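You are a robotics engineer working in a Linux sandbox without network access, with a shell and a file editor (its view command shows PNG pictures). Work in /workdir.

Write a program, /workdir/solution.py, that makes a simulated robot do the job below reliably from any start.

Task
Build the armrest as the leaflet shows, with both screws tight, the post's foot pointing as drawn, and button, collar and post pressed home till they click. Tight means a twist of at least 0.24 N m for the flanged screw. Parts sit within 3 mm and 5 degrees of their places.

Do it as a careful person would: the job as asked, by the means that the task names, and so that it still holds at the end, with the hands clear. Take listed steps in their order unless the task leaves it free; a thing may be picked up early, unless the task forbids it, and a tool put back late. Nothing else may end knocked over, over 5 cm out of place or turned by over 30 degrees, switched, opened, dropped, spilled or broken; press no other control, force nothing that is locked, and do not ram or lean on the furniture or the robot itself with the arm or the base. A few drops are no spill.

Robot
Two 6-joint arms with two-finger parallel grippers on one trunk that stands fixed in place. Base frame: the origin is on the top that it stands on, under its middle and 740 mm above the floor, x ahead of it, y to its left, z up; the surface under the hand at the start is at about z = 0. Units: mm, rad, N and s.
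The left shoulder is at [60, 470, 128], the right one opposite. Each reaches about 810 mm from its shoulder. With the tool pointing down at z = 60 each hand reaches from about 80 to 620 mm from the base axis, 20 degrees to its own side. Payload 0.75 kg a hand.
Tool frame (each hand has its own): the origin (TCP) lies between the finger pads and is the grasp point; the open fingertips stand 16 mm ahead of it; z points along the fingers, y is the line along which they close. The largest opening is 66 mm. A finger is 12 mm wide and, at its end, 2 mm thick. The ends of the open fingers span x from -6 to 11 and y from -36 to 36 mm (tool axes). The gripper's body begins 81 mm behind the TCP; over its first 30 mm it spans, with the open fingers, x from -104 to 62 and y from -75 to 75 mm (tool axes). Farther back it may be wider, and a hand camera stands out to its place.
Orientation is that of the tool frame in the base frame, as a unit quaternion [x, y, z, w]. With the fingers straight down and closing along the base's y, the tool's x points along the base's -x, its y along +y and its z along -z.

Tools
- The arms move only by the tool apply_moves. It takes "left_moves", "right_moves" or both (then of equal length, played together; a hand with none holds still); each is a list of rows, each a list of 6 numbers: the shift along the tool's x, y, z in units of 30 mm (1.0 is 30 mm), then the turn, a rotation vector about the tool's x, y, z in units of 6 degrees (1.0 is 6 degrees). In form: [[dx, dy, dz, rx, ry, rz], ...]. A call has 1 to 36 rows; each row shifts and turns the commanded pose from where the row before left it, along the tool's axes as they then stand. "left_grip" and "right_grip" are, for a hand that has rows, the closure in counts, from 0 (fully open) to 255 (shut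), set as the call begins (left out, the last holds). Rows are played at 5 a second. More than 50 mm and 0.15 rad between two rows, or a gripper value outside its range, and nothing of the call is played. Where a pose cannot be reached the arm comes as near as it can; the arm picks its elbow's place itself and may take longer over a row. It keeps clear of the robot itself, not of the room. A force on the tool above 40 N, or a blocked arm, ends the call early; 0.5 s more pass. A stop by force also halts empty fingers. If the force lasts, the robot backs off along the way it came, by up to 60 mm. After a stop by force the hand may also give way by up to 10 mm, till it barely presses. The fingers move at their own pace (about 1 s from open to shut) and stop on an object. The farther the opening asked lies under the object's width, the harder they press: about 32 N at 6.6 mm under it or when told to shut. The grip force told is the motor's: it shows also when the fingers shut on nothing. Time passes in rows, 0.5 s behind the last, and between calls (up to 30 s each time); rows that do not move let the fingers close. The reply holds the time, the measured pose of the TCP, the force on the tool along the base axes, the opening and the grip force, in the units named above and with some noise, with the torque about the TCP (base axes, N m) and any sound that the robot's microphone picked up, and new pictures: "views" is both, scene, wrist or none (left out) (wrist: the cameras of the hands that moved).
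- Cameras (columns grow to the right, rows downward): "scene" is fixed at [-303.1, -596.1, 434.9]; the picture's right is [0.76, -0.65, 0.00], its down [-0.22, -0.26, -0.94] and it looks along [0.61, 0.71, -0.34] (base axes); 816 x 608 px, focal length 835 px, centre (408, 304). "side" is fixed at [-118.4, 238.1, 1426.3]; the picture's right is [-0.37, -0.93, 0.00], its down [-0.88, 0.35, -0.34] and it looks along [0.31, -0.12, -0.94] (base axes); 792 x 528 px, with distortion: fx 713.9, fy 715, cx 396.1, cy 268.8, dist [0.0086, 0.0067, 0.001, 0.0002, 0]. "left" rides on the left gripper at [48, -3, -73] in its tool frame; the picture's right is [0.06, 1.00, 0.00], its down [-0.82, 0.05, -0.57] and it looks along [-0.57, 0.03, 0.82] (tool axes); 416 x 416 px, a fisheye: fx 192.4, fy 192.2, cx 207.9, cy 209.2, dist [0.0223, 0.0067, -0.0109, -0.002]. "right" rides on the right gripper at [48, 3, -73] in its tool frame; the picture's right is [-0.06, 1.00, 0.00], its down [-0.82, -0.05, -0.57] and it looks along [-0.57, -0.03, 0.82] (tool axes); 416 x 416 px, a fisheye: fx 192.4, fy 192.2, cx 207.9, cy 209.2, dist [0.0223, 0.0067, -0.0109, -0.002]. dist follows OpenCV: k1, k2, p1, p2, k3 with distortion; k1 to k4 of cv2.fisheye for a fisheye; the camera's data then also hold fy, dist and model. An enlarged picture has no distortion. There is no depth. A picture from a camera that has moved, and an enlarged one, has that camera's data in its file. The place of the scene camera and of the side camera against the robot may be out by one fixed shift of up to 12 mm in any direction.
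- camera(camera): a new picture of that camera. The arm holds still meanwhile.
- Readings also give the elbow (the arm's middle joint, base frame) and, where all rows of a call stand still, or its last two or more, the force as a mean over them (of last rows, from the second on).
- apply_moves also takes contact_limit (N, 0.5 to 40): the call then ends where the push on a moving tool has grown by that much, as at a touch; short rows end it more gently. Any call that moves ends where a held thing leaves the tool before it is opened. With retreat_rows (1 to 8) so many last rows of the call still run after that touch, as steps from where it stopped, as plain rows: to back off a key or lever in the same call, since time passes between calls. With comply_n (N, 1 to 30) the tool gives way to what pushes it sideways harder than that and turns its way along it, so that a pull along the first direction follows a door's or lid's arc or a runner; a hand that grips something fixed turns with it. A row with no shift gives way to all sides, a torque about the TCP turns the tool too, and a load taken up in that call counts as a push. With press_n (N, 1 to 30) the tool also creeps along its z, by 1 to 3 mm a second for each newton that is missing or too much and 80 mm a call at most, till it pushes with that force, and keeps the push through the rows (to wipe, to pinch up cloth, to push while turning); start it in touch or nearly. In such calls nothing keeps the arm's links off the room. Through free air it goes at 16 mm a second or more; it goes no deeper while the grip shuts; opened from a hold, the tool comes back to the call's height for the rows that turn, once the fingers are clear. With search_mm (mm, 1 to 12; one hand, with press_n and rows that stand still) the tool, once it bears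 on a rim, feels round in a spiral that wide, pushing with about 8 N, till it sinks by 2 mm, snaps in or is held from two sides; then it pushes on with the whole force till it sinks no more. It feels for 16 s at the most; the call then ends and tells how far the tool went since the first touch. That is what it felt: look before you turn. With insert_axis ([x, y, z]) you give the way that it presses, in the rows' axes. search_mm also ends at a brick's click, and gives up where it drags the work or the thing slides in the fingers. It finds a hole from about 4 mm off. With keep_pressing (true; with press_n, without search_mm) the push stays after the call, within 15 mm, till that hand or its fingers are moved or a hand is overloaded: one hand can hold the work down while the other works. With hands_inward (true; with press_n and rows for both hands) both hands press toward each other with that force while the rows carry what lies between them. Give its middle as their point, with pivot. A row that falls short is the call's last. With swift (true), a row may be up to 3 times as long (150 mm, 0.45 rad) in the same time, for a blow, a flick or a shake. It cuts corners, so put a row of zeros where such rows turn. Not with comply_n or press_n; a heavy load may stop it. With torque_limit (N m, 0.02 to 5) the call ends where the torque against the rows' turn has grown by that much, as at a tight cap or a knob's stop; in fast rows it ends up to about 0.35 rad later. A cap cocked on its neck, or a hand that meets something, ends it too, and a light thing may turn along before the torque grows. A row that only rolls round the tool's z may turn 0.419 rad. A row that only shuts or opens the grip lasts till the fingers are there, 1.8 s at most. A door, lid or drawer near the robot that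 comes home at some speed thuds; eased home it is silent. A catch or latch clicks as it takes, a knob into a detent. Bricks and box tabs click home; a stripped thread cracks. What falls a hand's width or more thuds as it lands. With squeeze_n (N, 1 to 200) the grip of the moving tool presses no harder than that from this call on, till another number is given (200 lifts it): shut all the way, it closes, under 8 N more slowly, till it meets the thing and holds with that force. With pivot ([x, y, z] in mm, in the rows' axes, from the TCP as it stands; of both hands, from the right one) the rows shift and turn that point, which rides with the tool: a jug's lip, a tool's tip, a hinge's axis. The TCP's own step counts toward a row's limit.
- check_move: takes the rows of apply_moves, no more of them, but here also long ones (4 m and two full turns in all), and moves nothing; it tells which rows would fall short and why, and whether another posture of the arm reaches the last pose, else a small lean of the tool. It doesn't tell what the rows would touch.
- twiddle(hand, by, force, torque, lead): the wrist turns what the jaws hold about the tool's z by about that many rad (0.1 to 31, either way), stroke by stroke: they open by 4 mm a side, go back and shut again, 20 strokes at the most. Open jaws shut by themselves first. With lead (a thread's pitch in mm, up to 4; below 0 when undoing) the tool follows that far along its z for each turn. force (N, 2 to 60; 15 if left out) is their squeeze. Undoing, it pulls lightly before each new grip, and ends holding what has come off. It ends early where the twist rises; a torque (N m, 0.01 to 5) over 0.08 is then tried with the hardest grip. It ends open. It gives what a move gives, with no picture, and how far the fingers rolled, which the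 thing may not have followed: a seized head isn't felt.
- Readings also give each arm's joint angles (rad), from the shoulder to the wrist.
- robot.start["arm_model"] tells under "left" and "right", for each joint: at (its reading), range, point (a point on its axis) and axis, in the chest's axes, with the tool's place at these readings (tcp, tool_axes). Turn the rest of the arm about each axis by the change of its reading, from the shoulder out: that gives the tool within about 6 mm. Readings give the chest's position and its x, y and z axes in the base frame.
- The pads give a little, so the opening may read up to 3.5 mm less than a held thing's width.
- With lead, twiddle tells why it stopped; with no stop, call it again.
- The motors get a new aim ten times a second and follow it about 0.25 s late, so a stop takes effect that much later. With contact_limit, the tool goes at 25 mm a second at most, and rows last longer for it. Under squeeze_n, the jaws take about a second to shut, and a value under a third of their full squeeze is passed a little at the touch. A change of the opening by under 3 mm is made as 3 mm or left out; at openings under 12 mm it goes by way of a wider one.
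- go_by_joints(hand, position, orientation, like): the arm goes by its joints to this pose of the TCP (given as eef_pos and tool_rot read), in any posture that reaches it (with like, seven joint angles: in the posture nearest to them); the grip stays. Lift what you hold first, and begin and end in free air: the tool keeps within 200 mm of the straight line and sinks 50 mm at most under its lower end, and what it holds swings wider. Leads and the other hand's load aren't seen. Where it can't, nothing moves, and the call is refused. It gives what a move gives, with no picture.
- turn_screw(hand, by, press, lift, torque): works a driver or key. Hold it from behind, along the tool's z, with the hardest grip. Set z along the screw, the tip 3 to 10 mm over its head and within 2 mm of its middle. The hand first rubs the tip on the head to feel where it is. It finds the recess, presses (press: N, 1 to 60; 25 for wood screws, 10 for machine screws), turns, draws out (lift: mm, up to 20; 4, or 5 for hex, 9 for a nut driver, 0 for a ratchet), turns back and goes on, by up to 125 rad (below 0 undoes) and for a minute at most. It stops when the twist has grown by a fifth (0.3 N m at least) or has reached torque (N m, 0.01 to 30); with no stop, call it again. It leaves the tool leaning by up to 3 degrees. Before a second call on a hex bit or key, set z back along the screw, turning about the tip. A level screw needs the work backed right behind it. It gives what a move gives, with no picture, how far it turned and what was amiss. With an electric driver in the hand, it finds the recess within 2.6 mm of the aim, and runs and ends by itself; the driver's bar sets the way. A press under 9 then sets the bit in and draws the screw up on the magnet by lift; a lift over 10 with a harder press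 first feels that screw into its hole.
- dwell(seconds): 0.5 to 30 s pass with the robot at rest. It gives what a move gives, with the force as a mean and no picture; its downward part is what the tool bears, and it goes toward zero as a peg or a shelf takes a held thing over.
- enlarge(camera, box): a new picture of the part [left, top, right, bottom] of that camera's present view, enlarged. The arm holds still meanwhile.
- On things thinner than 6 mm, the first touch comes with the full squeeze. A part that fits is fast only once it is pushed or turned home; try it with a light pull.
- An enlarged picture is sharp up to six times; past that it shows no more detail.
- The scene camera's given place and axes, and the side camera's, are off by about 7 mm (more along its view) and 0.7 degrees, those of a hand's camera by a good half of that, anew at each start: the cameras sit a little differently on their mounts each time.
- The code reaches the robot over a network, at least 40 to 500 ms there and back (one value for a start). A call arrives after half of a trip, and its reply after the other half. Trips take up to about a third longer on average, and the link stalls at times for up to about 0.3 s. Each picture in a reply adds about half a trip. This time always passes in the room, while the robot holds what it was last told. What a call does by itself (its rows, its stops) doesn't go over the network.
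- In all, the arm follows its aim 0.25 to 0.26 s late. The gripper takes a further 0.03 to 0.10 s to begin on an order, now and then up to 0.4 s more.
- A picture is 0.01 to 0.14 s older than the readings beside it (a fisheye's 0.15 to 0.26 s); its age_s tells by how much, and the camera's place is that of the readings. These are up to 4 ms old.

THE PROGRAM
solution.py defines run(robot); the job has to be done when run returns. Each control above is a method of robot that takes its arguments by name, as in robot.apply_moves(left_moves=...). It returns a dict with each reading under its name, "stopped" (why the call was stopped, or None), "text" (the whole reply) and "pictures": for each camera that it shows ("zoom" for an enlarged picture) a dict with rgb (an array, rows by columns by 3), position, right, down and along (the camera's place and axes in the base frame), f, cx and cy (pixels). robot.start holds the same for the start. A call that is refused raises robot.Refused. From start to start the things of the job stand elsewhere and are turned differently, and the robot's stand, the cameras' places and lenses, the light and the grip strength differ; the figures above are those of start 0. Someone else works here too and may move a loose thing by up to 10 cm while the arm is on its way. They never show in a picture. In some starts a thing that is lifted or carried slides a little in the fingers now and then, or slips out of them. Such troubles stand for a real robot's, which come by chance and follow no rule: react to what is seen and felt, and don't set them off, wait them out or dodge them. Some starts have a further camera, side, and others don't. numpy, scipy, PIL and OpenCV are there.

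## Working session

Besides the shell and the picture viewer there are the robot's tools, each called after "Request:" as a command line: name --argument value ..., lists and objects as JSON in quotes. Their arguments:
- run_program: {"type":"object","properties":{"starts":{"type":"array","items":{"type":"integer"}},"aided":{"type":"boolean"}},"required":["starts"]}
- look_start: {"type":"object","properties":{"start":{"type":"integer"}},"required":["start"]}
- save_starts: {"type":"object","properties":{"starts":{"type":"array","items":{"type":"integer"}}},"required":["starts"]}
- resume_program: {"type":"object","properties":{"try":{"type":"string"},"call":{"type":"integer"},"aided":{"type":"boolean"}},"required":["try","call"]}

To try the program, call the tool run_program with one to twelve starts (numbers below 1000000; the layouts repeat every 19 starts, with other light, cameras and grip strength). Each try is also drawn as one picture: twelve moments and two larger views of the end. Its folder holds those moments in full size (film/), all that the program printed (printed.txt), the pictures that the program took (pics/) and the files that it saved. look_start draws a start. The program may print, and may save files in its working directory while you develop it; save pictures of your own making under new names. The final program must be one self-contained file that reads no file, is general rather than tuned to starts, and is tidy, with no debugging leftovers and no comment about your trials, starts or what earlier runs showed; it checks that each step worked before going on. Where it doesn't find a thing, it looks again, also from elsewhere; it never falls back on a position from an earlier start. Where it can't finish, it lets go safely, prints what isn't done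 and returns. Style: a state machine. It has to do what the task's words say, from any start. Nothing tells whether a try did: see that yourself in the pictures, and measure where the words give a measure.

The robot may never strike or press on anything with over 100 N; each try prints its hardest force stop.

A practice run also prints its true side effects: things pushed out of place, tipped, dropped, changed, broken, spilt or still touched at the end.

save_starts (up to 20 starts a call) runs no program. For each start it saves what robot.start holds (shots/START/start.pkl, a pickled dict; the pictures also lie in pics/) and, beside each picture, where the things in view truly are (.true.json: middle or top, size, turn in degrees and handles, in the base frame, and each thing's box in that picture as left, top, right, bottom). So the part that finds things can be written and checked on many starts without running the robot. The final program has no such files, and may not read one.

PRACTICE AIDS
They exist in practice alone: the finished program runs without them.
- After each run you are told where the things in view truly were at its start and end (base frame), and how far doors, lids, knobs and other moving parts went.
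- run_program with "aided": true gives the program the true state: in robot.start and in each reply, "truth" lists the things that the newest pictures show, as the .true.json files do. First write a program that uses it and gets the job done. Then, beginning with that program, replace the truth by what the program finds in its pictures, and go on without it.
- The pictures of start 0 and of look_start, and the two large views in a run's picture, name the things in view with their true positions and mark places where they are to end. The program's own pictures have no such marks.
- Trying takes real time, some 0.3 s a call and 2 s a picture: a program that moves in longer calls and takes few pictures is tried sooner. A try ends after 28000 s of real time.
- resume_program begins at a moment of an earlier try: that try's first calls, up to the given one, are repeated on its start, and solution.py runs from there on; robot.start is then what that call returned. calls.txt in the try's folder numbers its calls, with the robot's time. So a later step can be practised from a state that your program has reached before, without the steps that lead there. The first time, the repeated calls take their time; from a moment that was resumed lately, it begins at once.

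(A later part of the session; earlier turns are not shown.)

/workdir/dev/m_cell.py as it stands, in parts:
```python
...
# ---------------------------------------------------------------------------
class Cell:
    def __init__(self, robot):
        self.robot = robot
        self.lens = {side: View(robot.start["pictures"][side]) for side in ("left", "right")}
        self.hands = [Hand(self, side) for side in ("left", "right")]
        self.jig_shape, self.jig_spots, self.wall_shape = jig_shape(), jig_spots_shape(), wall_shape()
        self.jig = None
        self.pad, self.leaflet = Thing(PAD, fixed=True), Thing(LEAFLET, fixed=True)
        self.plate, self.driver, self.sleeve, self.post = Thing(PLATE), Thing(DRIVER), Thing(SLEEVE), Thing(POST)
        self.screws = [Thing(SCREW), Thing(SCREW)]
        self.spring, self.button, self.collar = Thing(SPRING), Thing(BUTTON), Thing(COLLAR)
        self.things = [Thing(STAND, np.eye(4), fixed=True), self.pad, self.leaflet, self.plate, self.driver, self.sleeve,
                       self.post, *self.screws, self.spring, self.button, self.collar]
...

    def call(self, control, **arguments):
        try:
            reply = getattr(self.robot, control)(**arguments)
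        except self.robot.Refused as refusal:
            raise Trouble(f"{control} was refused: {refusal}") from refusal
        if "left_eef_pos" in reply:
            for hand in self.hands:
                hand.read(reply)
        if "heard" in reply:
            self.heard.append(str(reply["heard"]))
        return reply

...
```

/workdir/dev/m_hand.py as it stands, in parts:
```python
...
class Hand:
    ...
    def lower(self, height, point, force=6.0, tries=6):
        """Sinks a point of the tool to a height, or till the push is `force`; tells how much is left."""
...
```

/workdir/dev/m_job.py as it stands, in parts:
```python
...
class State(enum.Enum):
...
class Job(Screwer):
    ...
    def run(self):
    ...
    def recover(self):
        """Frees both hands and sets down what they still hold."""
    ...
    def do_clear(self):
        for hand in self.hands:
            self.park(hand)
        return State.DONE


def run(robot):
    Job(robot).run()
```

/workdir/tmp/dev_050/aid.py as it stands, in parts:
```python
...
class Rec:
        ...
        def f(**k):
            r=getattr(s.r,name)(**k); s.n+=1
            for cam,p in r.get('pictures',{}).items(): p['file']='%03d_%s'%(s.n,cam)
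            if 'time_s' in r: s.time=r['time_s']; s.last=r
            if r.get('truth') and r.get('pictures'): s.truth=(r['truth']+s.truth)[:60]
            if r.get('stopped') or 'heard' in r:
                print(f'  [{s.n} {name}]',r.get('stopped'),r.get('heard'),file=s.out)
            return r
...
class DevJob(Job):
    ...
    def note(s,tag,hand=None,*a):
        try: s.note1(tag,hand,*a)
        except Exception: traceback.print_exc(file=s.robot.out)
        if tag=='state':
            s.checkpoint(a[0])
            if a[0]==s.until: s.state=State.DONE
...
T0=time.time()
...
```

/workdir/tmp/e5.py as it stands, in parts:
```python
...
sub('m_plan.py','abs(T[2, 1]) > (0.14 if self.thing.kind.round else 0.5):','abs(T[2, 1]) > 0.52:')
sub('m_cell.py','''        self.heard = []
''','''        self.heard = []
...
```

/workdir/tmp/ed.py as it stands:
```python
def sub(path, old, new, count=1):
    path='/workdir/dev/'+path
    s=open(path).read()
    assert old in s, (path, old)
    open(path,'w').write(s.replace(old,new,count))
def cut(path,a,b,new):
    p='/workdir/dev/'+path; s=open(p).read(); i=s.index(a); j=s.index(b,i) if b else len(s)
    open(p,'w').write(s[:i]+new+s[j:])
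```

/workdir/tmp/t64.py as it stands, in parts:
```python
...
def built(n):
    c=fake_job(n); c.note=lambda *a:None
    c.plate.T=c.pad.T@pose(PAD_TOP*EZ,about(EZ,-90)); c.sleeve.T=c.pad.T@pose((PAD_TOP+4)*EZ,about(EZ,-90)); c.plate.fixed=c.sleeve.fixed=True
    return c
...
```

```bash
cd /workdir; cat dev/m_job.py; cat dev/aid.py; cat solution.py; cat build.py
```

```text
from m_screw import *


# ---------------------------------------------------------------------------
# The job as a state machine
# ---------------------------------------------------------------------------
class State(enum.Enum):
    SURVEY = "finding the parts"
    ARRANGE = "laying the parts within reach"
    PLATE = "laying the plate over the studs"
    SLEEVE = "setting the sleeve over the studs"
    INSERT = "setting the screws in"
    RUN_DOWN = "running the screws down"
    TIGHTEN = "tightening the screws"
    STOW = "putting the screwdriver back"
    SPRING = "setting the spring in"
    BUTTON = "pressing the button home"
    COLLAR = "pressing the collar home"
    POST = "pressing the post home"
    CLEAR = "taking the hands clear"
    DONE = "done"


class Job(Screwer):
    TRIES = 12      # troubles in one state before the job is given up

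    def __init__(self, robot):
        super().__init__(robot)
        self.state = State.SURVEY
        self.troubles = collections.Counter()
        self.tight = []

    def run(self):
        while self.state is not State.DONE and self.troubles[self.state] < self.TRIES:
            try:
                self.attempt = None
                self.state = getattr(self, "do_" + self.state.name.lower())()
                self.note("state", None, self.state.name)
            except Trouble as trouble:
                print(f"{self.state.value}: {trouble}")
                self.troubles[self.state] += 1
                if self.attempt:
                    self.attempt.hand.mishaps[self.attempt.grasp] += 1.5
                self.recover()
        if self.state is State.DONE:
            print("The armrest is built.")
        else:
            states = list(State)
            if self.jig is not None:
                with contextlib.suppress(Trouble):
                    self.do_clear()
            print("Not done:", "; ".join(state.value for state in states[states.index(self.state):-2]))

    def recover(self):
        """Frees both hands and sets down what they still hold."""
        for hand in self.hands if self.jig is not None else ():
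            for attempt in range(4):
                try:
                    self.free(hand, anywhere=attempt == 3)
                    break
                except Trouble as trouble:
                    print(f"freeing the {hand.side} hand: {trouble}")

    def free(self, hand, anywhere):
        hand.relax()
        if self.still_holds(hand) and hand.held.fixed:
            self.release(hand, hand.opening + 9)
        elif not hand.held and (hand.opening < 15 or hand.squeeze > 8):
            hand.pause(opening=max(15, hand.opening + 10))
        self.retreat(hand)
        if hand.held and anywhere:
            self.let_go(hand)
        elif hand.held:
            self.put_back(hand)

    # -- the states; each returns the next one ---------------------------------
    def do_survey(self):
        pictures = self.robot.start["pictures"]
        if self.troubles[self.state]:
            for hand in self.hands:
                hand.move(hand.T @ pose((10, 0, -12), about(EZ, 12)))
            pictures = {name: self.call("camera", camera=name)["pictures"][name] for name in pictures}
        self.search(self.find_fixtures(pictures))
        return State.ARRANGE

    def do_arrange(self):
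        if self.troubles[self.state] < 2:
            if self.missing():
                self.move_aside(self.post)
            self.pair_screws()
            for thing in list(self.seats)[2:]:
                self.keep_in_reach(thing)
        return State.PLATE

    def pair_screws(self):
        """The screws are alike, so each is meant for the stud on its own side."""
        right, left = self.screws
        if all(screw.T is not None and not screw.fixed for screw in self.screws) and right.middle[1] > left.middle[1]:
            right.T, left.T = left.T, right.T

    def do_plate(self):
        self.find_studs()
        self.mount(self.plate)
        return State.SLEEVE

    def do_sleeve(self):
        self.find_studs()
        self.mount(self.sleeve)
        return State.INSERT

    def do_insert(self):
        self.pair_screws()
        for screw in self.screws:
            self.mount(screw)
        return State.RUN_DOWN

    def do_run_down(self):
        for screw in self.screws:
            self.run_down(screw)
        return State.TIGHTEN

    def do_tighten(self):
        hand = self.fetch(self.driver, {self.hands[1]: dict.fromkeys(DRIVING, 0)})
        for screw in self.screws:
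            if screw not in self.tight:
                self.tighten(hand, screw)
                self.tight.append(screw)
        return State.STOW

    def do_stow(self):
        hand = self.hands[1]
        if hand.held:
            self.put_back(hand)
        self.search()
        if self.driver.T is not None and self.stowed():
            return State.SPRING
        self.troubles[State.STOW] += 1
        self.fetch(self.driver, {hand: dict.fromkeys(DRIVER.grasps, 0)})
        return State.STOW

    def stowed(self):
        return np.linalg.norm(self.driver.middle - apply(self.home, DRIVER.middle)) < 35 and angle(self.driver.T[:3, 2], self.home[:3, 2]) < 18

    def do_spring(self):
        self.mount(self.spring)
        return State.BUTTON

    def do_button(self):
        self.mount(self.button)
        return State.COLLAR

    def do_collar(self):
        self.mount(self.collar)
        self.collar.T = COLLAR.nearest(self.collar.T, self.sleeve.T)
        return State.POST

    def do_post(self):
        self.mount(self.post)
        return State.CLEAR

    def do_clear(self):
        for hand in self.hands:
            self.park(hand)
        return State.DONE


def run(robot):
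    Job(robot).run()
from m_job import *
import pickle, os, sys, copy, time, traceback
from util import overlay, tile
np.set_printoptions(linewidth=200,suppress=True,precision=1)
DEG=vec(1,1,1,57.3,57.3,57.3)
NAMES={'backing plate':PLATE,'arm sleeve':SLEEVE,'button spring':SPRING,'flanged screw':SCREW,'height button':BUTTON,'guide collar':COLLAR,'arm post':POST,'cross screwdriver':DRIVER,'arm pad':PAD}
KINDS={k.name:k for k in (PAD,PLATE,SLEEVE,SCREW,SPRING,BUTTON,COLLAR,POST,DRIVER,LEAFLET,STAND)}
class Rec:
    """dev wrapper: counts calls, remembers truth"""
    def __init__(s,robot,n=0):
        s.r=robot; s.Refused=robot.Refused; s.start=robot.start; s.n=n; s.time=robot.start.get('time_s',0); s.last=robot.start; s.truth=robot.start.get('truth',[]); s.out=open('log.txt','w',buffering=1); s.trace=open('trace.txt','w',buffering=1); s.fits=open('fits.pkl','wb')
    def __getattr__(s,name):
        def f(**k):
            r=getattr(s.r,name)(**k); s.n+=1
            for cam,p in r.get('pictures',{}).items(): p['file']='%03d_%s'%(s.n,cam)
            if 'time_s' in r: s.time=r['time_s']; s.last=r
            if r.get('truth') and r.get('pictures'): s.truth=(r['truth']+s.truth)[:60]
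            if r.get('stopped') or 'heard' in r:
                print(f'  [{s.n} {name}]',r.get('stopped'),r.get('heard'),file=s.out)
            return r
        return f
def fmt(x):
    if isinstance(x,(float,np.floating)): return '%.2f'%x
    if isinstance(x,np.ndarray): return '['+' '.join('%.1f'%v if np.abs(x).max()>2 else '%.2f'%v for v in x)+']'
    return str(x)
_send,_view=Hand.send,View.__init__
def traced(h,aims,opening=None,free=True,**o):
    a0,q0=h.aim.copy(),h.q.copy(); m=lambda x:' '.join('%4.0f'%(1e3*v) for v in x)
    try: return _send(h,aims,opening,free,**o)
    finally:
        r=h.cell.robot; pt=h.hold[:3,3] if h.held else TIP
        if hasattr(r,'trace'): print('%d %s %2d %-10s da %s |dq %s |a-q %s |ld %s |'%(r.n,h.side[0],len(aims),sys._getframe(2).f_code.co_name[:10],m(h.aim-a0),m(h.q-q0),m(h.aim-h.q),m(h.band(h.q)[0])),fmt(apply(h.T,pt)),fmt(h.force),'%.2f'%h.torque[2],h.opening,file=r.trace)
def viewed(v,picture):
    _view(v,picture); v.file=picture.get('file')
Hand.send,View.__init__=traced,viewed
class DevJob(Job):
    shots=0; shift0=None; until=None
    def true_of(s,kind,p):
        ts=[t for t in s.robot.truth if NAMES.get(t['name']) is kind]
        if s.shift0 is None:
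            pad=[t for t in s.robot.start.get('truth',[]) if t['name']=='arm pad']
            if not pad or s.jig is None: return ''
            s.shift0=s.jig@pose(-vec(*pad[0]['centre'])*(1,1,0))
        if not ts: return ''
        if kind is SCREW: ts=[t for t in ts if np.linalg.norm(apply(s.shift0,t['centre'])-p)<40] or ts
        t=ts[0]; e=p-apply(s.shift0,t['centre'])
        return 'ERR %s yaw %d tilt %d z %s'%(fmt(e),t['yaw'],t['tilt'],t['foot_top_z'][0])
    def note(s,tag,hand=None,*a):
        try: s.note1(tag,hand,*a)
        except Exception: traceback.print_exc(file=s.robot.out)
        if tag=='state':
            s.checkpoint(a[0])
            if a[0]==s.until: s.state=State.DONE
    def note1(s,tag,hand,*a):
        head=f'{s.robot.n} {s.robot.time:.0f}s {tag} {hand.side[0] if hand else ""}'; out=s.robot.out
        if a and isinstance(a[-1],Fit):
            thing,f=a; s.shots+=1; was=s.where(thing); p=apply(f.T,thing.kind.middle)
            print(head,thing.kind.name,'sh %.2f n %d sc %.2f'%(f.share,f.count,f.score),'moved',fmt(np.r_[p-apply(was,thing.kind.middle),gap(f.T,was)[3:]*57.3]) if was is not None else '','p',fmt(p),'tilt %.0f'%angle(f.T[:3,2],EZ),s.true_of(thing.kind,p),f'#{s.shots}',file=out)
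            if hand:
                V=sorted(hand.views,key=lambda v:v.f)
                items=[(thing.kind.shape,f.T)]+[(sh,T) for sh,T,g in s.screens(thing)]
                tile([overlay(v,items) for v in V],len(V),f'n{s.shots:03d}_{tag}.jpg')
        elif tag=='examine':
            s.shots+=1; best=a[3]
            print(head,fmt(a[0]),fmt(a[1]),' '.join('%s%d:%.2f'%(x[0][:3],x[1],x[2]) for x in a[2]),*[s.true_of(k,apply(T,k.middle)) for k,T in best],f'#{s.shots}',file=out)
            tile([overlay(v,[(k.shape,T) for k,T in best]) for v in hand.views],2,f'n{s.shots:03d}_{tag}.jpg')
        else: print(head,*[fmt(x) for x in a],file=out)
    def match(s,hand,thing,start,prior,*a,**k):
        fit=super().match(hand,thing,start,prior,*a,**k)
        pack=lambda v:(v.file,v.T,np.packbits(v.valid))
        s.true_of(thing.kind,start[:3,3])
        pickle.dump(dict(n=s.robot.n,by=sys._getframe(1).f_code.co_name,kind=thing.kind.name,start=start,prior=prior,a=a,k=k,views=[pack(v) for v in hand.views],T=hand.T,mount=hand.mount,
            things=[(t.kind.name,s.where(t)) for t in s.things if t is not thing and t.T is not None],jig=s.jig,fit=(fit.T,fit.share,fit.count),shift0=s.shift0,
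            truth=[t for t in s.robot.truth if NAMES.get(t['name']) is thing.kind][:2]),s.robot.fits); s.robot.fits.flush()
        return fit
    def run(s):
        try: super().run()
        except Exception:
            traceback.print_exc(file=s.robot.out); print('CRASH',traceback.format_exc().strip().split('\n')[-1][:200])
    def recover(s):
        print(s.robot.n,'TROUBLE',s.state.name,traceback.format_exc().strip().split('\n')[-1],[l.split(' in ')[-1] for l in traceback.format_exc().split('\n') if ' in ' in l and 'File' in l],file=s.robot.out)
        super().recover()
    def checkpoint(s,tag=''):
        r=s.robot; s.robot=None; views=[h.views for h in s.hands]
        for h in s.hands: h.views=[]
        pickle.dump(s,open(f'ck_{r.n}.pkl','wb')); s.robot=r
        for h,v in zip(s.hands,views): h.views=v
        print('checkpoint',r.n,tag,'real %.0f cpu %.0f'%(time.time()-T0,time.process_time()),file=r.out)
T0=time.time()
def restore(robot,path):
    c=pickle.load(open(path,'rb')); c.robot=Rec(robot,int(path.split('_')[-1][:-4]))
    c.jig_shape,c.wall_shape,c.jig_spots=jig_shape(),wall_shape(),jig_spots_shape(); c.until=None
    for t in c.things: t.kind=KINDS[t.kind.name]
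    c.__dict__.setdefault('home',None)
    for h in c.hands:
        if h.source and h.held: h.source.grasp=min(h.held.kind.grasps,key=lambda g:np.abs(g.tool-h.source.grasp.tool).sum())
    return c
def driver_pose(t): return pose((*t['centre'][:2],15.5),about(EZ,t['yaw']))@pose((100.5,0,0),about(EY,-90))
import sys; sys.path.insert(0,'/workdir/dev')
from aid import *
def run(robot):
    DevJob(Rec(robot)).run()
"""Joins dev/m_*.py into one file: build.py OUT"""
import re, sys, ast
ORDER='geom vision kin shapes hand parts plan cell find move stock skill work screw job'.split()
head=open('/workdir/dev/header.txt').read()
out=[]
for name in ORDER:
    lines=open(f'/workdir/dev/m_{name}.py').read().split('\n')
    lines=[l for l in lines if not re.match(r'from m_\w+ import \*',l) and not l.strip().startswith('self.note(') and not l.strip().startswith('self.cell.note(')]
    out.append('\n'.join(lines).strip('\n'))
text=head+'\n\n\n'.join(out)+'\n'
ast.parse(text)
assert '.note(' not in text
open(sys.argv[1],'w').write(text)
print(len(text.split('\n')),'lines; longest',max(map(len,text.split('\n'))))
```

```bash
cd /workdir; cat dev/m_find.py; cat dev/m_move.py; cat dev/m_stock.py
```

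```text
from m_cell import *


# ---------------------------------------------------------------------------
# Finding things by their colours and outlines
# ---------------------------------------------------------------------------
def tints(view):
    """Per pixel, on a log scale: red against blue, green against both, and brightness."""
    red, green, blue = np.log(view.smooth + 8).transpose(2, 0, 1)
    return np.dstack([red - blue, green - (red + blue) / 2, (red + green + blue) / 3])


def level_grid(xs, ys, height):
    return np.stack(np.meshgrid(xs, ys, [height], indexing="ij"), -1)[:, :, 0].astype(float)


def find_jig(view, shape):
    """The jig as one picture shows it, found by the blue pad in its cradle."""
    grid = level_grid(np.arange(100, 600, 4), np.arange(-350, 400, 4), PAD_TOP - 3)
    pixels = view.project(grid)
    tint, shown = sample(tints(view), pixels), view.shows(pixels)
    if shown.sum() < 500:
        return Fit(np.eye(4))
    bench = np.percentile(tint[shown], 60, axis=0)
    warm, bright = tint[..., 0] - bench[0], tint[..., 2] - bench[2]
    votes = np.float32(shown * (1.0 * (warm < -0.62) * (bright > -0.7) - 0.5 * (warm > -0.2)))
    offsets, best = level_grid(np.arange(-140, 141, 4), np.arange(-140, 141, 4), 0), (0.0, None)
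    for yaw in range(-30, 31, 3):
        inside = np.all(np.abs(offsets @ about(EZ, yaw)) < (43, 118, 1), -1)
        score = cv2.filter2D(votes, -1, np.float32(inside / inside.sum()), borderType=cv2.BORDER_CONSTANT)
        if score.max() > best[0]:
            best = (score.max(), pose(grid.reshape(-1, 3)[score.argmax()] * (1, 1, 0), about(EZ, yaw)))
    if best[0] < 0.2:
        return Fit(np.eye(4))
    fits = []
    for turn in (-4, 0, 4):
        start = best[1] @ pose(R=about(EZ, turn))
        start = search_shape(view, shape, start, 20, turns=range(-4, 5, 2))[1]
        fits.append(fit_shape([view], shape, start, spread(15, 2), reach=(6, 4, 3, 2)))
    return max(fits, key=lambda fit: fit.share - 0.3 * fit.rms)


def ramp(values, low, high):
    return np.clip((values - low) / (high - low), 0, 1).astype(np.float32)


class Sight:
    """A hand's picture at half size, sorted by colour against the bench round about."""

    def __init__(self, view):
        self.view, self.eye = view, view.T[:3, 3]
        self.rays = view.rays(np.stack(np.meshgrid(np.arange(0, view.width, 2), np.arange(0, view.height, 2)), -1))
        self.valid = view.valid[::2, ::2] > 0
        self.floor = self.eye + self.rays * (self.eye[2] / np.maximum(-self.rays[..., 2:], 1e-3))
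        self.depth = np.full(self.valid.shape, np.inf)      # how far off the nearest known thing is
        self.claimed = np.zeros_like(self.valid)            # where a known part's colour is to be expected
        self.maps = {}

    def sort(self, low, high):
        """Works out the colours, given the corners of the bench."""
        self.within = np.all((self.floor[..., :2] > low) & (self.floor[..., :2] < high), -1)
        tint, bench = tints(self.view)[::2, ::2], self.valid & self.within & np.isinf(self.depth)
        bench = bench if bench.sum() > 200 else np.ones_like(bench)
        usual = np.percentile(tint[bench], 60, axis=0)
        plain = np.float32(bench & np.all(np.abs(tint - usual) < (0.17, 0.06, 0.45), -1))[..., None]
        blurred = cv2.GaussianBlur(np.dstack([tint * plain, plain]), (0, 0), 14)
        warm, green, bright = (tint - (blurred[..., :3] + 0.02 * usual) / (blurred[..., 3:] + 0.02)).transpose(2, 0, 1)
        grey = ramp(-warm, 0.08, 0.19) * ramp(warm + 0.1 * bright, -0.72, -0.58) * ramp(-green, -0.2, -0.12)
        dark = np.maximum(ramp(-bright, 0.7, 0.95) * ramp(-warm, -0.3, -0.15), grey * ramp(-bright, 0.15, 0.4))
        self.maps = {"grey": grey, "dark": np.maximum(dark, 0.4 * grey), "black": np.maximum(dark, 0.7 * grey),
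                     "pale": grey * ramp(bright, -0.65, -0.35), "white": grey * ramp(bright, 0.0, 0.2),
                     "orange": ramp(warm, 0.32, 0.48) * ramp(-green, -0.19, -0.13),
                     "yellow": ramp(warm, 0.05, 0.2) * ramp(green, 0.11, 0.19)}
        self.maps["coiled"] = np.maximum(grey, ramp(self.stripes(np.ascontiguousarray(tint[..., 2])), 0.27, 0.55))
        self.maps["bench"] = 1 - np.max([grey, dark, ramp(np.abs(warm), 0.35, 0.5), ramp(np.abs(green), 0.11, 0.19)], 0)

    def stripes(self, bright):
        """The contrast of stripes as fine as a spring's coils. A plain edge has none."""
        far = np.median(np.linalg.norm(self.floor - self.eye, axis=2))
        brush = cv2.getStructuringElement(cv2.MORPH_ELLIPSE, (max(3, int(2.2 * self.view.f / far) | 1),) * 2)
        return cv2.morphologyEx(bright, cv2.MORPH_CLOSE, brush) - cv2.morphologyEx(bright, cv2.MORPH_OPEN, brush)

    def distances(self, shape, T, grow=0.0):
        """How far off the shape is at each pixel."""
        eye, rays = apply(inv(T), self.eye), self.rays @ T[:3, :3]
        middle, radius = shape.ball()
        near = rays @ (middle - eye) > math.sqrt(max((middle - eye) @ (middle - eye) - (radius + grow) ** 2, 0))
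        near |= np.linalg.norm(middle - eye) < radius + grow
        found = np.full(near.shape, np.inf)
        found[near] = shape.entry(eye, rays[near], grow)
        return found

    def explain(self, shape, T, claim=None):
        """Takes in a known thing; its colour counts for nothing else, or only that of `claim`."""
        self.depth = np.minimum(self.depth, self.distances(shape, T, -1.0))
        self.claimed |= np.isfinite(self.distances(claim or shape, T, 3.0))

    def patches(self):
        """The middles and areas of the patches on the bench that nothing known explains."""
        far = np.linalg.norm(self.floor - self.eye, axis=2)
        strange = (1 - self.maps["bench"]) * (self.valid & self.within & ~self.claimed & (far < 560))
        labels, count = ndimage.label(strange > 0.3, np.ones((3, 3)))
        found = []
        for k in range(1, count + 1):
            chosen = labels == k
            area = (strange[chosen] * (2 * far[chosen] / self.view.f) ** 2).sum()
            middle = np.average(self.floor[chosen], 0, strange[chosen])
            found.append((middle + (self.eye - middle) * 10 / self.eye[2], area))
        return [(middle, area) for middle, area in found if area > 30]

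    def read(self, colour, points):
        """How much of a colour there is at each point, and how much that reading counts."""
        pixels = self.view.project(points)
        col, row = np.clip(np.rint(pixels / 2), 0, len(self.valid) - 1).astype(int).T
        far = np.linalg.norm(points - self.eye, axis=1)
        weight = self.view.shows(pixels, 0) * (far < self.depth[row, col] + 6) * np.minimum(1, (350 / far) ** 2)
        return self.maps[colour][row, col], weight * np.where(self.claimed[row, col], 0.15, 1)

    def overlap(self, kind, T):
        """Pixels of the part's colour that it covers, pixels that it covers, and pixels of its colour beside it."""
        colour = np.max([self.maps[name] for name in kind.marks], 0) * (self.valid & ~self.claimed)
        distances = self.distances(kind.shape, T)
        covered = np.isfinite(distances) & (distances < self.depth + 6) & self.valid & ~self.claimed
        beside = np.isfinite(self.distances(kind.shape, T, 9)) & ~covered
        return vec(colour[covered].sum(), covered.sum(), colour[beside].sum())


def agreement(sights, kind, T):
    """How well a thing's outline and the patch of its colour agree, from 0 to 1."""
    hit, covered, beside = sum(sight.overlap(kind, T) for sight in sights)
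    return hit / (covered + beside + 5)


def likeness(sights, marks, axes, origins):
    """How well a thing's marks have their colours, for one set of axes at many places."""
    total, count = 0.0, 0
    for colour, points in marks.items():
        spots = (origins[:, None] + points @ axes.T).reshape(-1, 3)
        value, weight = np.array([sight.read(colour, spots) for sight in sights]).transpose(1, 0, 2)
        total += (((value * weight).sum(0) + 0.04) / (weight.sum(0) + 0.1)).reshape(len(origins), -1).sum(1)
        count += len(points)
    return total / count


def propose(sights, kind, rest, places, yaws):
    """The likeliest poses of a thing that rests in this way on one of these places."""
    colour, points = next(iter(kind.marks.items()))
    anchor, few = points[0], {name: marks[1::3] for name, marks in kind.marks.items()}
    places = places + apply(rest, anchor)[2] * EZ
    places = places[np.argsort(-likeness(sights, {colour: np.zeros((1, 3))}, np.eye(3), places))[:1500]]
    found = []
    for yaw in [0] if kind.round and abs(rest[2, 2]) > 0.99 else yaws:
        R = about(EZ, yaw) @ rest[:3, :3]
        origins = places - R @ anchor
        origins = origins[np.argsort(-likeness(sights, few, R, origins))[:150]]
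        scores = likeness(sights, kind.marks, R, origins)
        top = origins[scores.argmax()]
        alike = (scores > scores.max() - 0.02) & (np.linalg.norm((origins - top) * (1, 1, 50), axis=1) < 0.3 * kind.radius + 3)
        found.append((scores.max(), pose(origins[alike].mean(0), R)))
    kept = []
    for score, T in sorted(found, key=lambda option: -option[0]):
        if score > 0.35 and all(apart(T @ twin, other)[1] > 18 for other in kept for twin in kind.twins[:1 if kind.round else 4]):
            kept.append(T)
    return kept[:6]


def scored(sights, kind, fit):
    """The fit with its score, up to 2: the share of its edges that were found, and how its colour agrees."""
    fit.score = fit.share * min(1, fit.count / 40) + agreement(sights, kind, fit.T)
    return fit


def recognise(sights, kind, places, screens, yaws=range(0, 360, 10)):
    """For each way that a thing can rest, the pose that suits the pictures best, with its score."""
    views, fits = [sight.view for sight in sights], []
    prior = spread((8, 8, 2 * kind.lean - 1.5), (kind.lean, kind.lean, 10))
    for rest in kind.rests:
        options = [(agreement(sights, kind, T), T) for T in propose(sights, kind, rest, places, yaws)]
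        options = [T for value, T in sorted(options, key=lambda option: -option[0])[:3] if value > 0.2]
        tried = [fit_shape(views, kind.shape, T, prior, screens, (9, 6, 4, 2.5)) for T in options]
        fits.append(max((scored(sights, kind, fit) for fit in tried), key=lambda fit: fit.score, default=Fit(rest)))
    return fits


def footings(shape, T, middle, half, step):
    """Places round a point where a small part could rest: on the bench, or on top of a fixed shape."""
    span = np.arange(-half, half + 1, step)
    grid = level_grid(middle[0] + span, middle[1] + span, 0)
    eye = middle + 1e5 * EZ
    rays = (grid.reshape(-1, 3) - eye) @ T[:3, :3]
    tops = np.maximum(eye[2] * (1 - shape.entry(apply(inv(T), eye), rays, 0)), 0).round().reshape(grid.shape[:2])
    size = int(20 / step) | 1
    return np.concatenate([grid[ndimage.maximum_filter(tops == top, size)] + top * EZ for top in np.unique(tops)])
from m_find import *


# ---------------------------------------------------------------------------
# Going places and looking
# ---------------------------------------------------------------------------
class Mover(Cell):
    PARKED = {"left": pose((340, 380, 250), about(EZ, -20) @ DOWN), "right": pose((300, -430, 250), about(EZ, 20) @ DOWN)}

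    def park(self, hand):
        if apart(hand.T, self.PARKED[hand.side])[0] > 40:
            self.drive(hand, hand.joints_for(self.PARKED[hand.side], Planner.POSTURE))

    def drive(self, hand, goal, opening=None):
        path = Planner(self, hand).route(goal, max(hand.opening, opening or 0))
        if path is None:
            raise Trouble(f"no free way for the {hand.side} hand")
        hand.take_aim()
        hand.glide(path, 28 if hand.held else 42, opening=opening)

    def travel(self, hand, goal, opening=None):
        self.park(self.other(hand))
        self.drive(hand, goal, opening)

    def retreat(self, hand):
        """Lifts the hand, and what it holds, out of whatever it stands in."""
        planner = Planner(self, hand)
        for _ in range(7):
            if planner.margin(hand.q, hand.balls(hand.opening), planner.room) > 9:
                return
            path = None
            if hand.q[4] > 0.25:
                path = None if hand.held else hand.line(hand.T @ pose(-25 * EZ))
                path = path or hand.line(shifted(hand.T, 25 * EZ))
            hand.glide(path or [hand.sunk(-25, TIP)], 7, free=False)

    def look(self, hand, *spots):
        """A wide picture and close ones of (point, radius); the jig in them corrects the hand."""
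        hand.pause()
        feet = [(*arm.chain.shoulder[:2], z, radius) for arm in self.hands for z, radius in ((10, 115), (100, 75))]
        hand.picture().mask_balls(np.r_[limb_balls(self.other(hand)), feet])
        for point, radius in spots:
            hand.picture(point, radius)
        return self.sight_jig(hand)

    def glance(self, point, far, turn, slant=14, hands=None):
        """Looks at a point with the nearest hand that can; tells which one did."""
        for hand in hands or sorted(self.hands, key=lambda hand: np.linalg.norm(point - hand.chain.shoulder)):
            q = Planner(self, hand).vantage(point, far, turn if hand.side == "right" else -turn, slant)
            if q is not None:
                self.travel(hand, q, Hand.OPEN)
                self.look(hand, (point, 45) if far < 220 else (apply(self.jig, (-20, 0, 10)), 170))
                return hand
        return None

    def sight(self, view, skip=None):
        """The picture sorted by colour, with all known things in it accounted for."""
        sight = Sight(view)
        sight.explain(self.jig_shape, self.jig, self.jig_spots)
        for thing in self.things:
            if thing.T is not None and thing is not skip:
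                sight.explain(thing.kind.shape, self.where(thing))
        sight.sort((50, -500), self.jig[:2, 3] + (140 if self.leaflet.T is None else 330, 560))
        return sight

    def match(self, hand, thing, centre, prior):
        """Fits a thing to the hand's closest pictures."""
        views = sorted(hand.views, key=lambda view: view.f)[-1 - (thing.kind.radius > 40):]
        return best_fit(views, thing.kind.in_hand if thing is hand.held else thing.kind.shape, centre, prior, self.screens(thing))

    def refit(self, hand, thing, slack=1.5):
        """Measures a part of the armrest in the hand's present pictures, if they show enough of it."""
        fit = self.match(hand, thing, thing.T, spread((slack, slack, 0.1), (0.05, 0.05, slack / 3)))
        self.note("refit", hand, thing, fit)
        if fit.share > 0.5 and fit.count > 40:
            thing.T = fit.T
        return thing.T is fit.T
from m_move import *


# ---------------------------------------------------------------------------
# Taking stock: finding the jig, the leaflet and every loose thing
# ---------------------------------------------------------------------------
class Finder(Mover):
    # Rounds of points to look at from afar, in the jig's frame, each with the hand's turn.
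    OUTLOOKS = ([(-170, -130, 15), (130, -140, 70), (-170, 130, 15), (130, 140, 70)],
                [(0, -330, 40), (150, -20, 40), (-200, -260, -30), (-190, 0, 60), (0, 330, 40)])

    def find_fixtures(self, pictures):
        """Lays the jig's frame by the given pictures, then ties both hands to it. Returns their wide views."""
        fits = {name: find_jig(View(picture), self.jig_shape) for name, picture in pictures.items()}
        fits = {name: fit for name, fit in fits.items() if fit.share > 0.5}
        if self.jig is None:
            if not fits:
                raise Trouble("the pad is not to be seen")
            yaw = np.average([heading(fit.T[:3, 0]) for fit in fits.values()], weights=[1 if name in self.lens else 20 for name in fits])
            self.jig = pose(np.mean([fit.p for fit in fits.values()], 0) * (1, 1, 0), about(EZ, yaw))
            self.pad.T = self.jig.copy()
        for hand in self.hands:
            hand.pause(opening=Hand.OPEN)
            hand.calibrate_mount()
            self.look(hand, (apply(self.jig, (-20, 0, 10)), 170))
        views = [hand.views[0] for hand in self.hands]
        self.find_leaflet(views)
        return views

    def find_leaflet(self, views):
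        """The leaflet's stand is the one tall thing near the work."""
        self.leaflet.T = None
        sights = [self.sight(view) for view in views]
        places = level_grid(self.jig[0, 3] + np.arange(90, 280, 5), np.arange(-520, 100, 5), 0).reshape(-1, 3)
        for T in propose(sights, LEAFLET, LEAFLET.rests[0], places, range(-20, 21, 2))[:1]:
            fit = fit_shape(views, LEAFLET.shape, T, spread((8, 8, 0.5), (0.3, 0.3, 3)), self.screens(), (8, 5, 3))
            self.note("leaflet", None, fit.p, fit.share, likeness(sights, LEAFLET.marks, fit.T[:3, :3], fit.p[None])[0])
            if likeness(sights, LEAFLET.marks, fit.T[:3, :3], fit.p[None])[0] > 0.5:
                self.leaflet.T = fit.T
                return
        raise Trouble("the leaflet is not to be seen")

    def missing(self):
        return [thing for thing in self.things if thing.T is None]

    def search(self, views=()):
        """Looks for all missing things: first where they last were, then all over the bench."""
        views, tried = list(views), []
        rounds = [[(thing.last * (1, 1, 0), turn) for thing in self.missing() if thing.last is not None for turn in (10, 80)]]
        rounds += [[(apply(self.jig, (x, y, 0)), turn) for x, y, turn in outlooks] for outlooks in self.OUTLOOKS]
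        for outlooks in rounds:
            if outlooks and self.missing():
                for point, turn in outlooks:
                    hand = self.glance(point, 290, turn)
                    views += hand.views[:1] if hand else []
                for thing in self.missing():
                    if thing.kind.levels and views:
                        self.spot_large(thing, views)
                self.spot_small(views, tried)

    def spot_large(self, thing, views):
        sights, best = [self.sight(view) for view in views], Fit(np.eye(4))
        for k, level in enumerate(thing.kind.levels):
            if best.score < (1.6 if k == 1 else 1.3):
                places = level_grid(np.arange(60, 720, 6), np.arange(-500, 560, 6), level).reshape(-1, 3)
                best = max(recognise(sights, thing.kind, places, self.screens()) + [best], key=lambda fit: fit.score)
        self.note("large", None, thing, best)
        if best.score > 1.1:
            thing.T = thing.kind.resting(best.T)

    def spot_small(self, views, tried):
        """Goes to the patches that most views agree on and sees what they are."""
        for _ in range(9):
            if all(thing.kind.levels for thing in self.missing()):
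                return
            patches = [(*middle, min(1, area / 120), k) for k, view in enumerate(views)
                       for middle, area in self.sight(view).patches()
                       if area < 6000 and all(np.linalg.norm(middle - spot) > 24 for spot in tried)]
            if not patches:
                return
            points, weights, owners = np.split(np.array(patches), (3, 4), 1)
            near = (np.linalg.norm(points[:, None] - points, axis=2) < 20) * weights.T
            support = sum((near * (owners.T == k)).max(1) for k in range(len(views)))
            if support.max() < 0.6:
                return
            tried.append(np.average(points, 0, near[support.argmax()]))
            self.examine(tried[-1], views, min(support.max(), 4))

    def examine(self, spot, views, support):
        """Tells from close by, and if need be from several sides, which small part lies at a spot, and how."""
        loose = [thing for thing in self.things if not thing.fixed and not thing.kind.levels]
        places = footings(self.jig_shape, self.jig, spot, 34, 2)
        for thing in (self.plate, self.sleeve):
            if thing.fixed:
                tops = footings(thing.kind.shape, thing.T, spot, 34, 2)
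                places = np.r_[places, tops[tops[:, 2] > 0]]
        sights, options, ranked = [], [], []
        for turn in (70, -10, 130):
            hand = self.glance(spot, 190, turn, 28)
            if hand is None:
                continue
            views.append(hand.views[0])
            sights.append(self.sight(hand.views[-1]))
            for kind in dict.fromkeys(thing.kind for thing in loose):
                fits = recognise(sights[-1:], kind, places, self.screens(), range(0, 360, 15))
                options += [(kind, rest, fit.T) for rest, fit in enumerate(fits) if fit.score > 0.45]
            ranked = sorted(((self.weigh(sights, kind, T) + 0.15 * (rest == 0), kind.name, rest, k)
                             for k, (kind, rest, T) in enumerate(options)), reverse=True)
            self.note("examine", hand, spot, support, [(name, rest, round(score, 2)) for score, name, rest, _ in ranked[:4]], [(options[k][0], options[k][2]) for *_, k in ranked[:1]])
            if not ranked or ranked[0][0] < 0.6:
                return
            rival = next((option[0] for option in ranked if option[1:3] != ranked[0][1:3]), 0)
            if ranked[0][0] > 1.9 - 0.5 * len(sights) and ranked[0][0] - rival > 0.35 / len(sights) ** 2:
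                break
        if ranked and ranked[0][0] + 0.15 * support > 1.3:
            kind, _, T = options[ranked[0][3]]
            thing = min((thing for thing in loose if thing.kind is kind),
                        key=lambda thing: -1 if thing.T is None else np.linalg.norm(thing.middle - spot))
            if thing.T is None or ranked[0][0] > 1.6:
                thing.T = T

    def weigh(self, sights, kind, T):
        """The mean score of a pose over pictures that may each be a little off."""
        prior = spread((2.5, 2.5, 1), (kind.lean, kind.lean, 4))
        fits = [fit_shape([sight.view], kind.shape, T, prior, self.screens(), (9, 6, 4, 2.5)) for sight in sights]
        return np.mean([scored([sight], kind, fit).score for sight, fit in zip(sights, fits)])

    def find_studs(self):
        """Measures just where the pad's studs stand."""
        hand = self.glance(apply(self.pad.T, (0, 0, STUD_TOP)), 210, 20)
        if hand is None:
            raise Trouble("no hand can look at the pad")
        for y in (STUD, -STUD):
            hand.picture(apply(self.pad.T, (0, y, 45)), 18)
        if not self.refit(hand, self.pad, 2.5):
            raise Trouble("the pad's studs are not to be seen")
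```

```bash
cd /workdir; cat tmp/lg.sh; ls runs | tail -15; bash tmp/lg.sh 051_start27 0 170 220 | head -150
```

```text
#!/bin/bash
# lg.sh RUN FROM TO : log lines of calls FROM..TO
awk -v a=$2 -v b=$3 '{n=$1; gsub(/\[/,"",n)} n+0>=a && n+0<=b' /workdir/runs/$1/log.txt | grep -v " stroke " | sed -e 's/the commanded pose is now the measured one//; s/(the readings are from after the stop)//; s/ sc 0.00//; s/m_hand.//' | cut -c1-${4:-175}
050_start6
050_start7
050_start9
051_start20
051_start23
051_start27
051_start29
051_start30
051_start31
051_start32
051_start33
051_start34
051_start35
051_start36
051_start37
10 8s leaflet  [545.4 126.0 -1.5] 0.80 0.66
30 39s large  plate sh 0.62 n 1262 sc 1.38 moved  p [375.5 178.8 30.3] tilt 1  #1
30 39s large  screwdriver sh 0.64 n 1103 sc 1.30 moved  p [365.7 -337.6 6.6] tilt 89  #2
30 39s large  sleeve sh 0.71 n 2271 sc 1.41 moved  p [441.4 347.9 55.2] tilt 2  #3
30 39s large  post sh 0.53 n 866 sc 1.10 moved  p [271.3 -146.2 31.2] tilt 92  #4
34 62s examine l [272.1 101.0 10.0] 2.48 spr0:1.71 spr1:1.59 scr1:0.57 col1:0.44  #5
38 69s examine l [272.1 101.0 10.0] 2.48 spr0:1.26 spr0:1.10 spr1:0.82 spr1:0.81  #6
42 77s examine l [276.2 249.0 10.0] 4 scr0:1.69 scr2:1.23 spr0:0.99 scr1:0.81  #7
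46 84s examine l [135.2 25.5 10.0] 4.00 spr1:1.09 col2:0.92 spr0:0.91 col0:0.90  #8
50 92s examine l [135.2 25.5 10.0] 4.00 col0:1.52 col1:1.10 col0:0.94 col2:0.86  #9
54 100s examine l [306.2 4.7 10.0] 3.00 but0:1.30 but1:0.79 but2:0.72  #10
58 107s examine l [306.2 4.7 10.0] 3.00 but0:1.49 but1:1.21 but0:1.02 but2:0.91  #11
63 120s examine r [316.8 -131.9 10.0] 4.00 col0:1.08 col2:0.97 col1:0.93 spr1:0.77  #12
67 128s examine r [316.8 -131.9 10.0] 4.00 col2:0.90 col2:0.79 col1:0.70 col0:0.68  #13
71 138s examine r [316.8 -131.9 10.0] 4.00 col2:0.79 col0:0.79 col0:0.74 col1:0.74  #14
76 155s examine l [393.7 135.1 10.0] 4.00 but2:0.69 but0:0.69  #15
80 162s examine l [393.7 135.1 10.0] 4.00 col0:0.96 spr1:0.63 col1:0.57 but0:0.46  #16
84 171s examine l [379.4 208.2 10.0] 3.75  #17
89 185s examine r [290.2 -126.5 10.0] 3.26 col2:0.84 col0:0.83 col1:0.74 col3:0.72  #18
93 192s examine r [290.2 -126.5 10.0] 3.26 col3:0.65 col2:0.64 col3:0.62 col0:0.62  #19
97 202s examine r [290.2 -126.5 10.0] 3.26 col2:0.70 col3:0.64 col0:0.63 col0:0.61  #20
102 220s examine l [137.6 58.5 10.0] 4 col0:0.71  #21
106 227s examine l [137.6 58.5 10.0] 4 col0:1.54 col1:1.10 col0:1.02 spr1:0.82  #22
128 266s large  post sh 0.59 n 539 sc 1.23 moved  p [-10.9 425.0 41.8] tilt 92  #23
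133 305s examine r [321.4 -335.7 10.0] 4 scr1:0.40  #24
138 319s examine l [160.7 35.2 10.0] 4 col0:1.44 spr0:1.00 scr1:0.81 spr1:0.65  #25
142 329s examine l [291.5 71.3 10.0] 4 spr0:1.82 spr1:1.26 scr1:1.08 scr0:1.05  #26
147 344s examine r [235.7 -257.4 10.0] 4  #27
151 352s examine r [285.4 -308.0 10.0] 4  #28
155 361s examine r [453.7 -0.5 10.0] 3.83  #29
159 370s examine r [303.4 -37.0 10.0] 3.36 scr1:1.83 but0:1.75 but2:1.66 scr2:1.64  #30
163 377s examine r [303.4 -37.0 10.0] 3.36 but2:1.36 scr1:1.32 but0:1.24 but0:1.24  #31
167 388s examine r [303.4 -37.0 10.0] 3.36 scr0:1.85 but2:1.23 but2:1.22 scr1:1.17  #32
167 388s state  ARRANGE
checkpoint 167 ARRANGE real 546 cpu 132
167 TROUBLE ARRANGE Trouble: no hand can take the post as it lies ['run', 'do_arrange', 'keep_in_reach', 'rearrange']
169 402s state  PLATE
checkpoint 169 PLATE real 566 cpu 145
checkpoint 494 SLEEVE real 1106 cpu 174
checkpoint 832 INSERT real 1539 cpu 201
```

```bash
cd /workdir/tmp; cat > e1.py <<'EOF'
from ed import *
sub('m_cell.py','''class Cell:
    def __init__(self, robot):
        self.robot = robot
''','''class Cell:
    def __init__(self, robot):
        self.robot = robot
        self.clock, self.deadline = 0.0, 2800.0     # seconds
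''')
sub('m_cell.py','''    def call(self, control, **arguments):
        try:
''','''    def call(self, control, **arguments):
        if self.clock > self.deadline:
            raise Overdue
        try:
''')
sub('m_cell.py','''        if "left_eef_pos" in reply:
''','''        self.clock = reply.get("time_s", self.clock + 1)
        if "left_eef_pos" in reply:
''')
cut('m_job.py','    def run(self):','    def recover(self):','''    def run(self):
        with contextlib.suppress(Overdue):
            while self.state is not State.DONE and self.troubles[self.state] < self.TRIES:
                self.step()
        if self.state is State.DONE:
            print("The armrest is built.")
            return
        self.deadline = self.clock + 300
        if self.jig is not None:
            with contextlib.suppress(Trouble, Overdue):
                self.recover()
                self.do_clear()
        states = list(State)
        print("Not done:", "; ".join(state.value for state in states[states.index(self.state):-1]))

    def step(self):
        try:
            self.attempt = None
            self.state = getattr(self, "do_" + self.state.name.lower())()
            self.note("state", None, self.state.name)
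        except Trouble as trouble:
            print(f"{self.state.value}: {trouble}")
            self.troubles[self.state] += 1
            if self.attempt:
                self.attempt.hand.mishaps[self.attempt.grasp] += 1.5
            self.recover()

''')
sub('aid.py','''        def f(**k):
''','''        def f(**k):
            if time.time()-T0>REAL_LIMIT: raise RuntimeError('real time is up')
''')
sub('aid.py','''T0=time.time()
''','''T0=time.time()
REAL_LIMIT=2500
''')
sub('aid.py',"c.__dict__.setdefault('home',None)","c.__dict__.setdefault('home',None); c.__dict__.setdefault('clock',0); c.__dict__.setdefault('deadline',2800)")
EOF
python e1.py; cd ..; grep -n "class Trouble" -A4 dev/*.py; cat dev/m_geom.py | head -30; cat dev/header.txt
```

```text
dev/m_hand.py:8:class Trouble(Exception):
dev/m_hand.py-9-    """A step did not work."""
dev/m_hand.py-10-
dev/m_hand.py-11-
dev/m_hand.py-12-class Stopped(Trouble):
import collections
import contextlib
import enum
import functools
import itertools
import math

import cv2
import numpy as np
from scipy import ndimage, optimize
from scipy.spatial.transform import Rotation

# ---------------------------------------------------------------------------
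# Poses: 4 x 4 matrices, millimetres
# ---------------------------------------------------------------------------
EX, EY, EZ = np.eye(3)
DOWN = np.diag([-1.0, 1.0, -1.0])


def vec(*values):
    return np.array(values, float)


def unit(v):
    v = np.asarray(v, float)
    return v / (np.linalg.norm(v, axis=-1, keepdims=True) + 1e-12)


def rot(rotvec):
    return cv2.Rodrigues(np.asarray(rotvec, float))[0]
"""Builds the armrest of the leaflet with a two-armed robot.

Things are found by colour and measured by fitting their edges in the hand cameras' pictures. The wooden
jig serves as the reference that corrects each arm's readings. `Job`, at the end, is the state machine.
"""
```

```bash
cd /workdir; ls runs/051_start27 | head -30; ls runs/051_start27/pics | head -30; du -sh runs/051_start27; df -h /workdir | tail -1; head -20 runs/051_start27/calls.txt | cut -c1-200
```

```text
calls.txt
ck_167.pkl
ck_169.pkl
ck_494.pkl
ck_832.pkl
film
film.png
fits.pkl
log.txt
n005_examine.jpg
n006_examine.jpg
n007_examine.jpg
n008_examine.jpg
n009_examine.jpg
n010_examine.jpg
n011_examine.jpg
n012_examine.jpg
n013_examine.jpg
n014_examine.jpg
n015_examine.jpg
n016_examine.jpg
n017_examine.jpg
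n018_examine.jpg
n019_examine.jpg
n020_examine.jpg
n021_examine.jpg
n022_examine.jpg
n024_examine.jpg
n025_examine.jpg
n026_examine.jpg
000_left.json
000_left.png
000_right.json
000_right.png
000_scene.json
000_scene.png
000_side.json
000_side.png
002_zoom.json
002_zoom.png
004_left.json
004_left.png
005_zoom.json
005_zoom.png
008_zoom.json
008_zoom.png
010_right.json
010_right.png
011_zoom.json
011_zoom.png
019_right.json
019_right.png
020_zoom.json
020_zoom.png
024_right.json
024_right.png
025_zoom.json
025_zoom.png
030_left.json
030_left.png
1.2G	runs/051_start27
/dev/vda        252G  8.4G   73G  11% /
1 1.6 s apply_moves
2 2.0 s enlarge
3 3.5 s apply_moves
4 4.0 s camera
5 4.6 s enlarge
6 6.1 s apply_moves
7 6.5 s enlarge
8 8.1 s apply_moves
9 8.6 s camera
10 9.2 s enlarge
11 10.8 s go_by_joints
12 13.0 s apply_moves
13 14.3 s go_by_joints
14 18.1 s apply_moves
15 19.3 s apply_moves
16 19.7 s camera
17 20.3 s enlarge
18 23.4 s apply_moves
19 24.5 s apply_moves
20 24.9 s camera
```

```bash
cd /workdir/tmp; cat > e1.py <<'EOF'
from ed import *
sub('m_hand.py','''class Stopped(Trouble):''','''class Overdue(Exception):
    """The job has taken too long to go on with."""


class Stopped(Trouble):''')
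EOF
python e1.py; cd ..; cat tools_montage.py; python tools_montage.py tmp/m.jpg 4 1 runs/051_start27/pics/000_left.png runs/051_start27/pics/004_left.png runs/051_start27/pics/000_right.png runs/051_start27/pics/009_right.png runs/051_start27/pics/002_zoom.png runs/051_start27/pics/005_zoom.png runs/051_start27/pics/007_zoom.png runs/051_start27/pics/010_zoom.png 2>&1 | tail -3; ls runs/051_start27/pics | sed -n 30,60p
```

```text
import sys
from PIL import Image, ImageDraw
def montage(files, out, cols, scale=1.0, labels=None):
    ims=[Image.open(f).convert('RGB') for f in files]
    ims=[i.resize((int(i.width*scale),int(i.height*scale)),Image.LANCZOS) for i in ims]
    w=max(i.width for i in ims); h=max(i.height for i in ims)
    rows=(len(ims)+cols-1)//cols
    M=Image.new('RGB',(w*cols,h*rows))
    d=ImageDraw.Draw(M)
    for k,i in enumerate(ims):
        M.paste(i,((k%cols)*w,(k//cols)*h))
        d.text(((k%cols)*w+3,(k//cols)*h+3),labels[k] if labels else files[k][-28:],fill=(255,255,0))
    M.save(out)
if __name__=='__main__':
    montage(sys.argv[4:],sys.argv[1],int(sys.argv[2]),float(sys.argv[3]))
    fp = builtins.open(filename, "rb")
FileNotFoundError: [Errno 2] No such file or directory: 'runs/051_start27/pics/009_right.png'
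030_left.png
031_zoom.json
031_zoom.png
035_left.json
035_left.png
036_zoom.json
036_zoom.png
041_left.json
041_left.png
042_zoom.json
042_zoom.png
046_left.json
046_left.png
047_zoom.json
047_zoom.png
051_left.json
051_left.png
052_zoom.json
052_zoom.png
056_left.json
056_left.png
057_zoom.json
057_zoom.png
061_left.json
061_left.png
062_zoom.json
062_zoom.png
066_left.json
066_left.png
067_zoom.json
067_zoom.png
```

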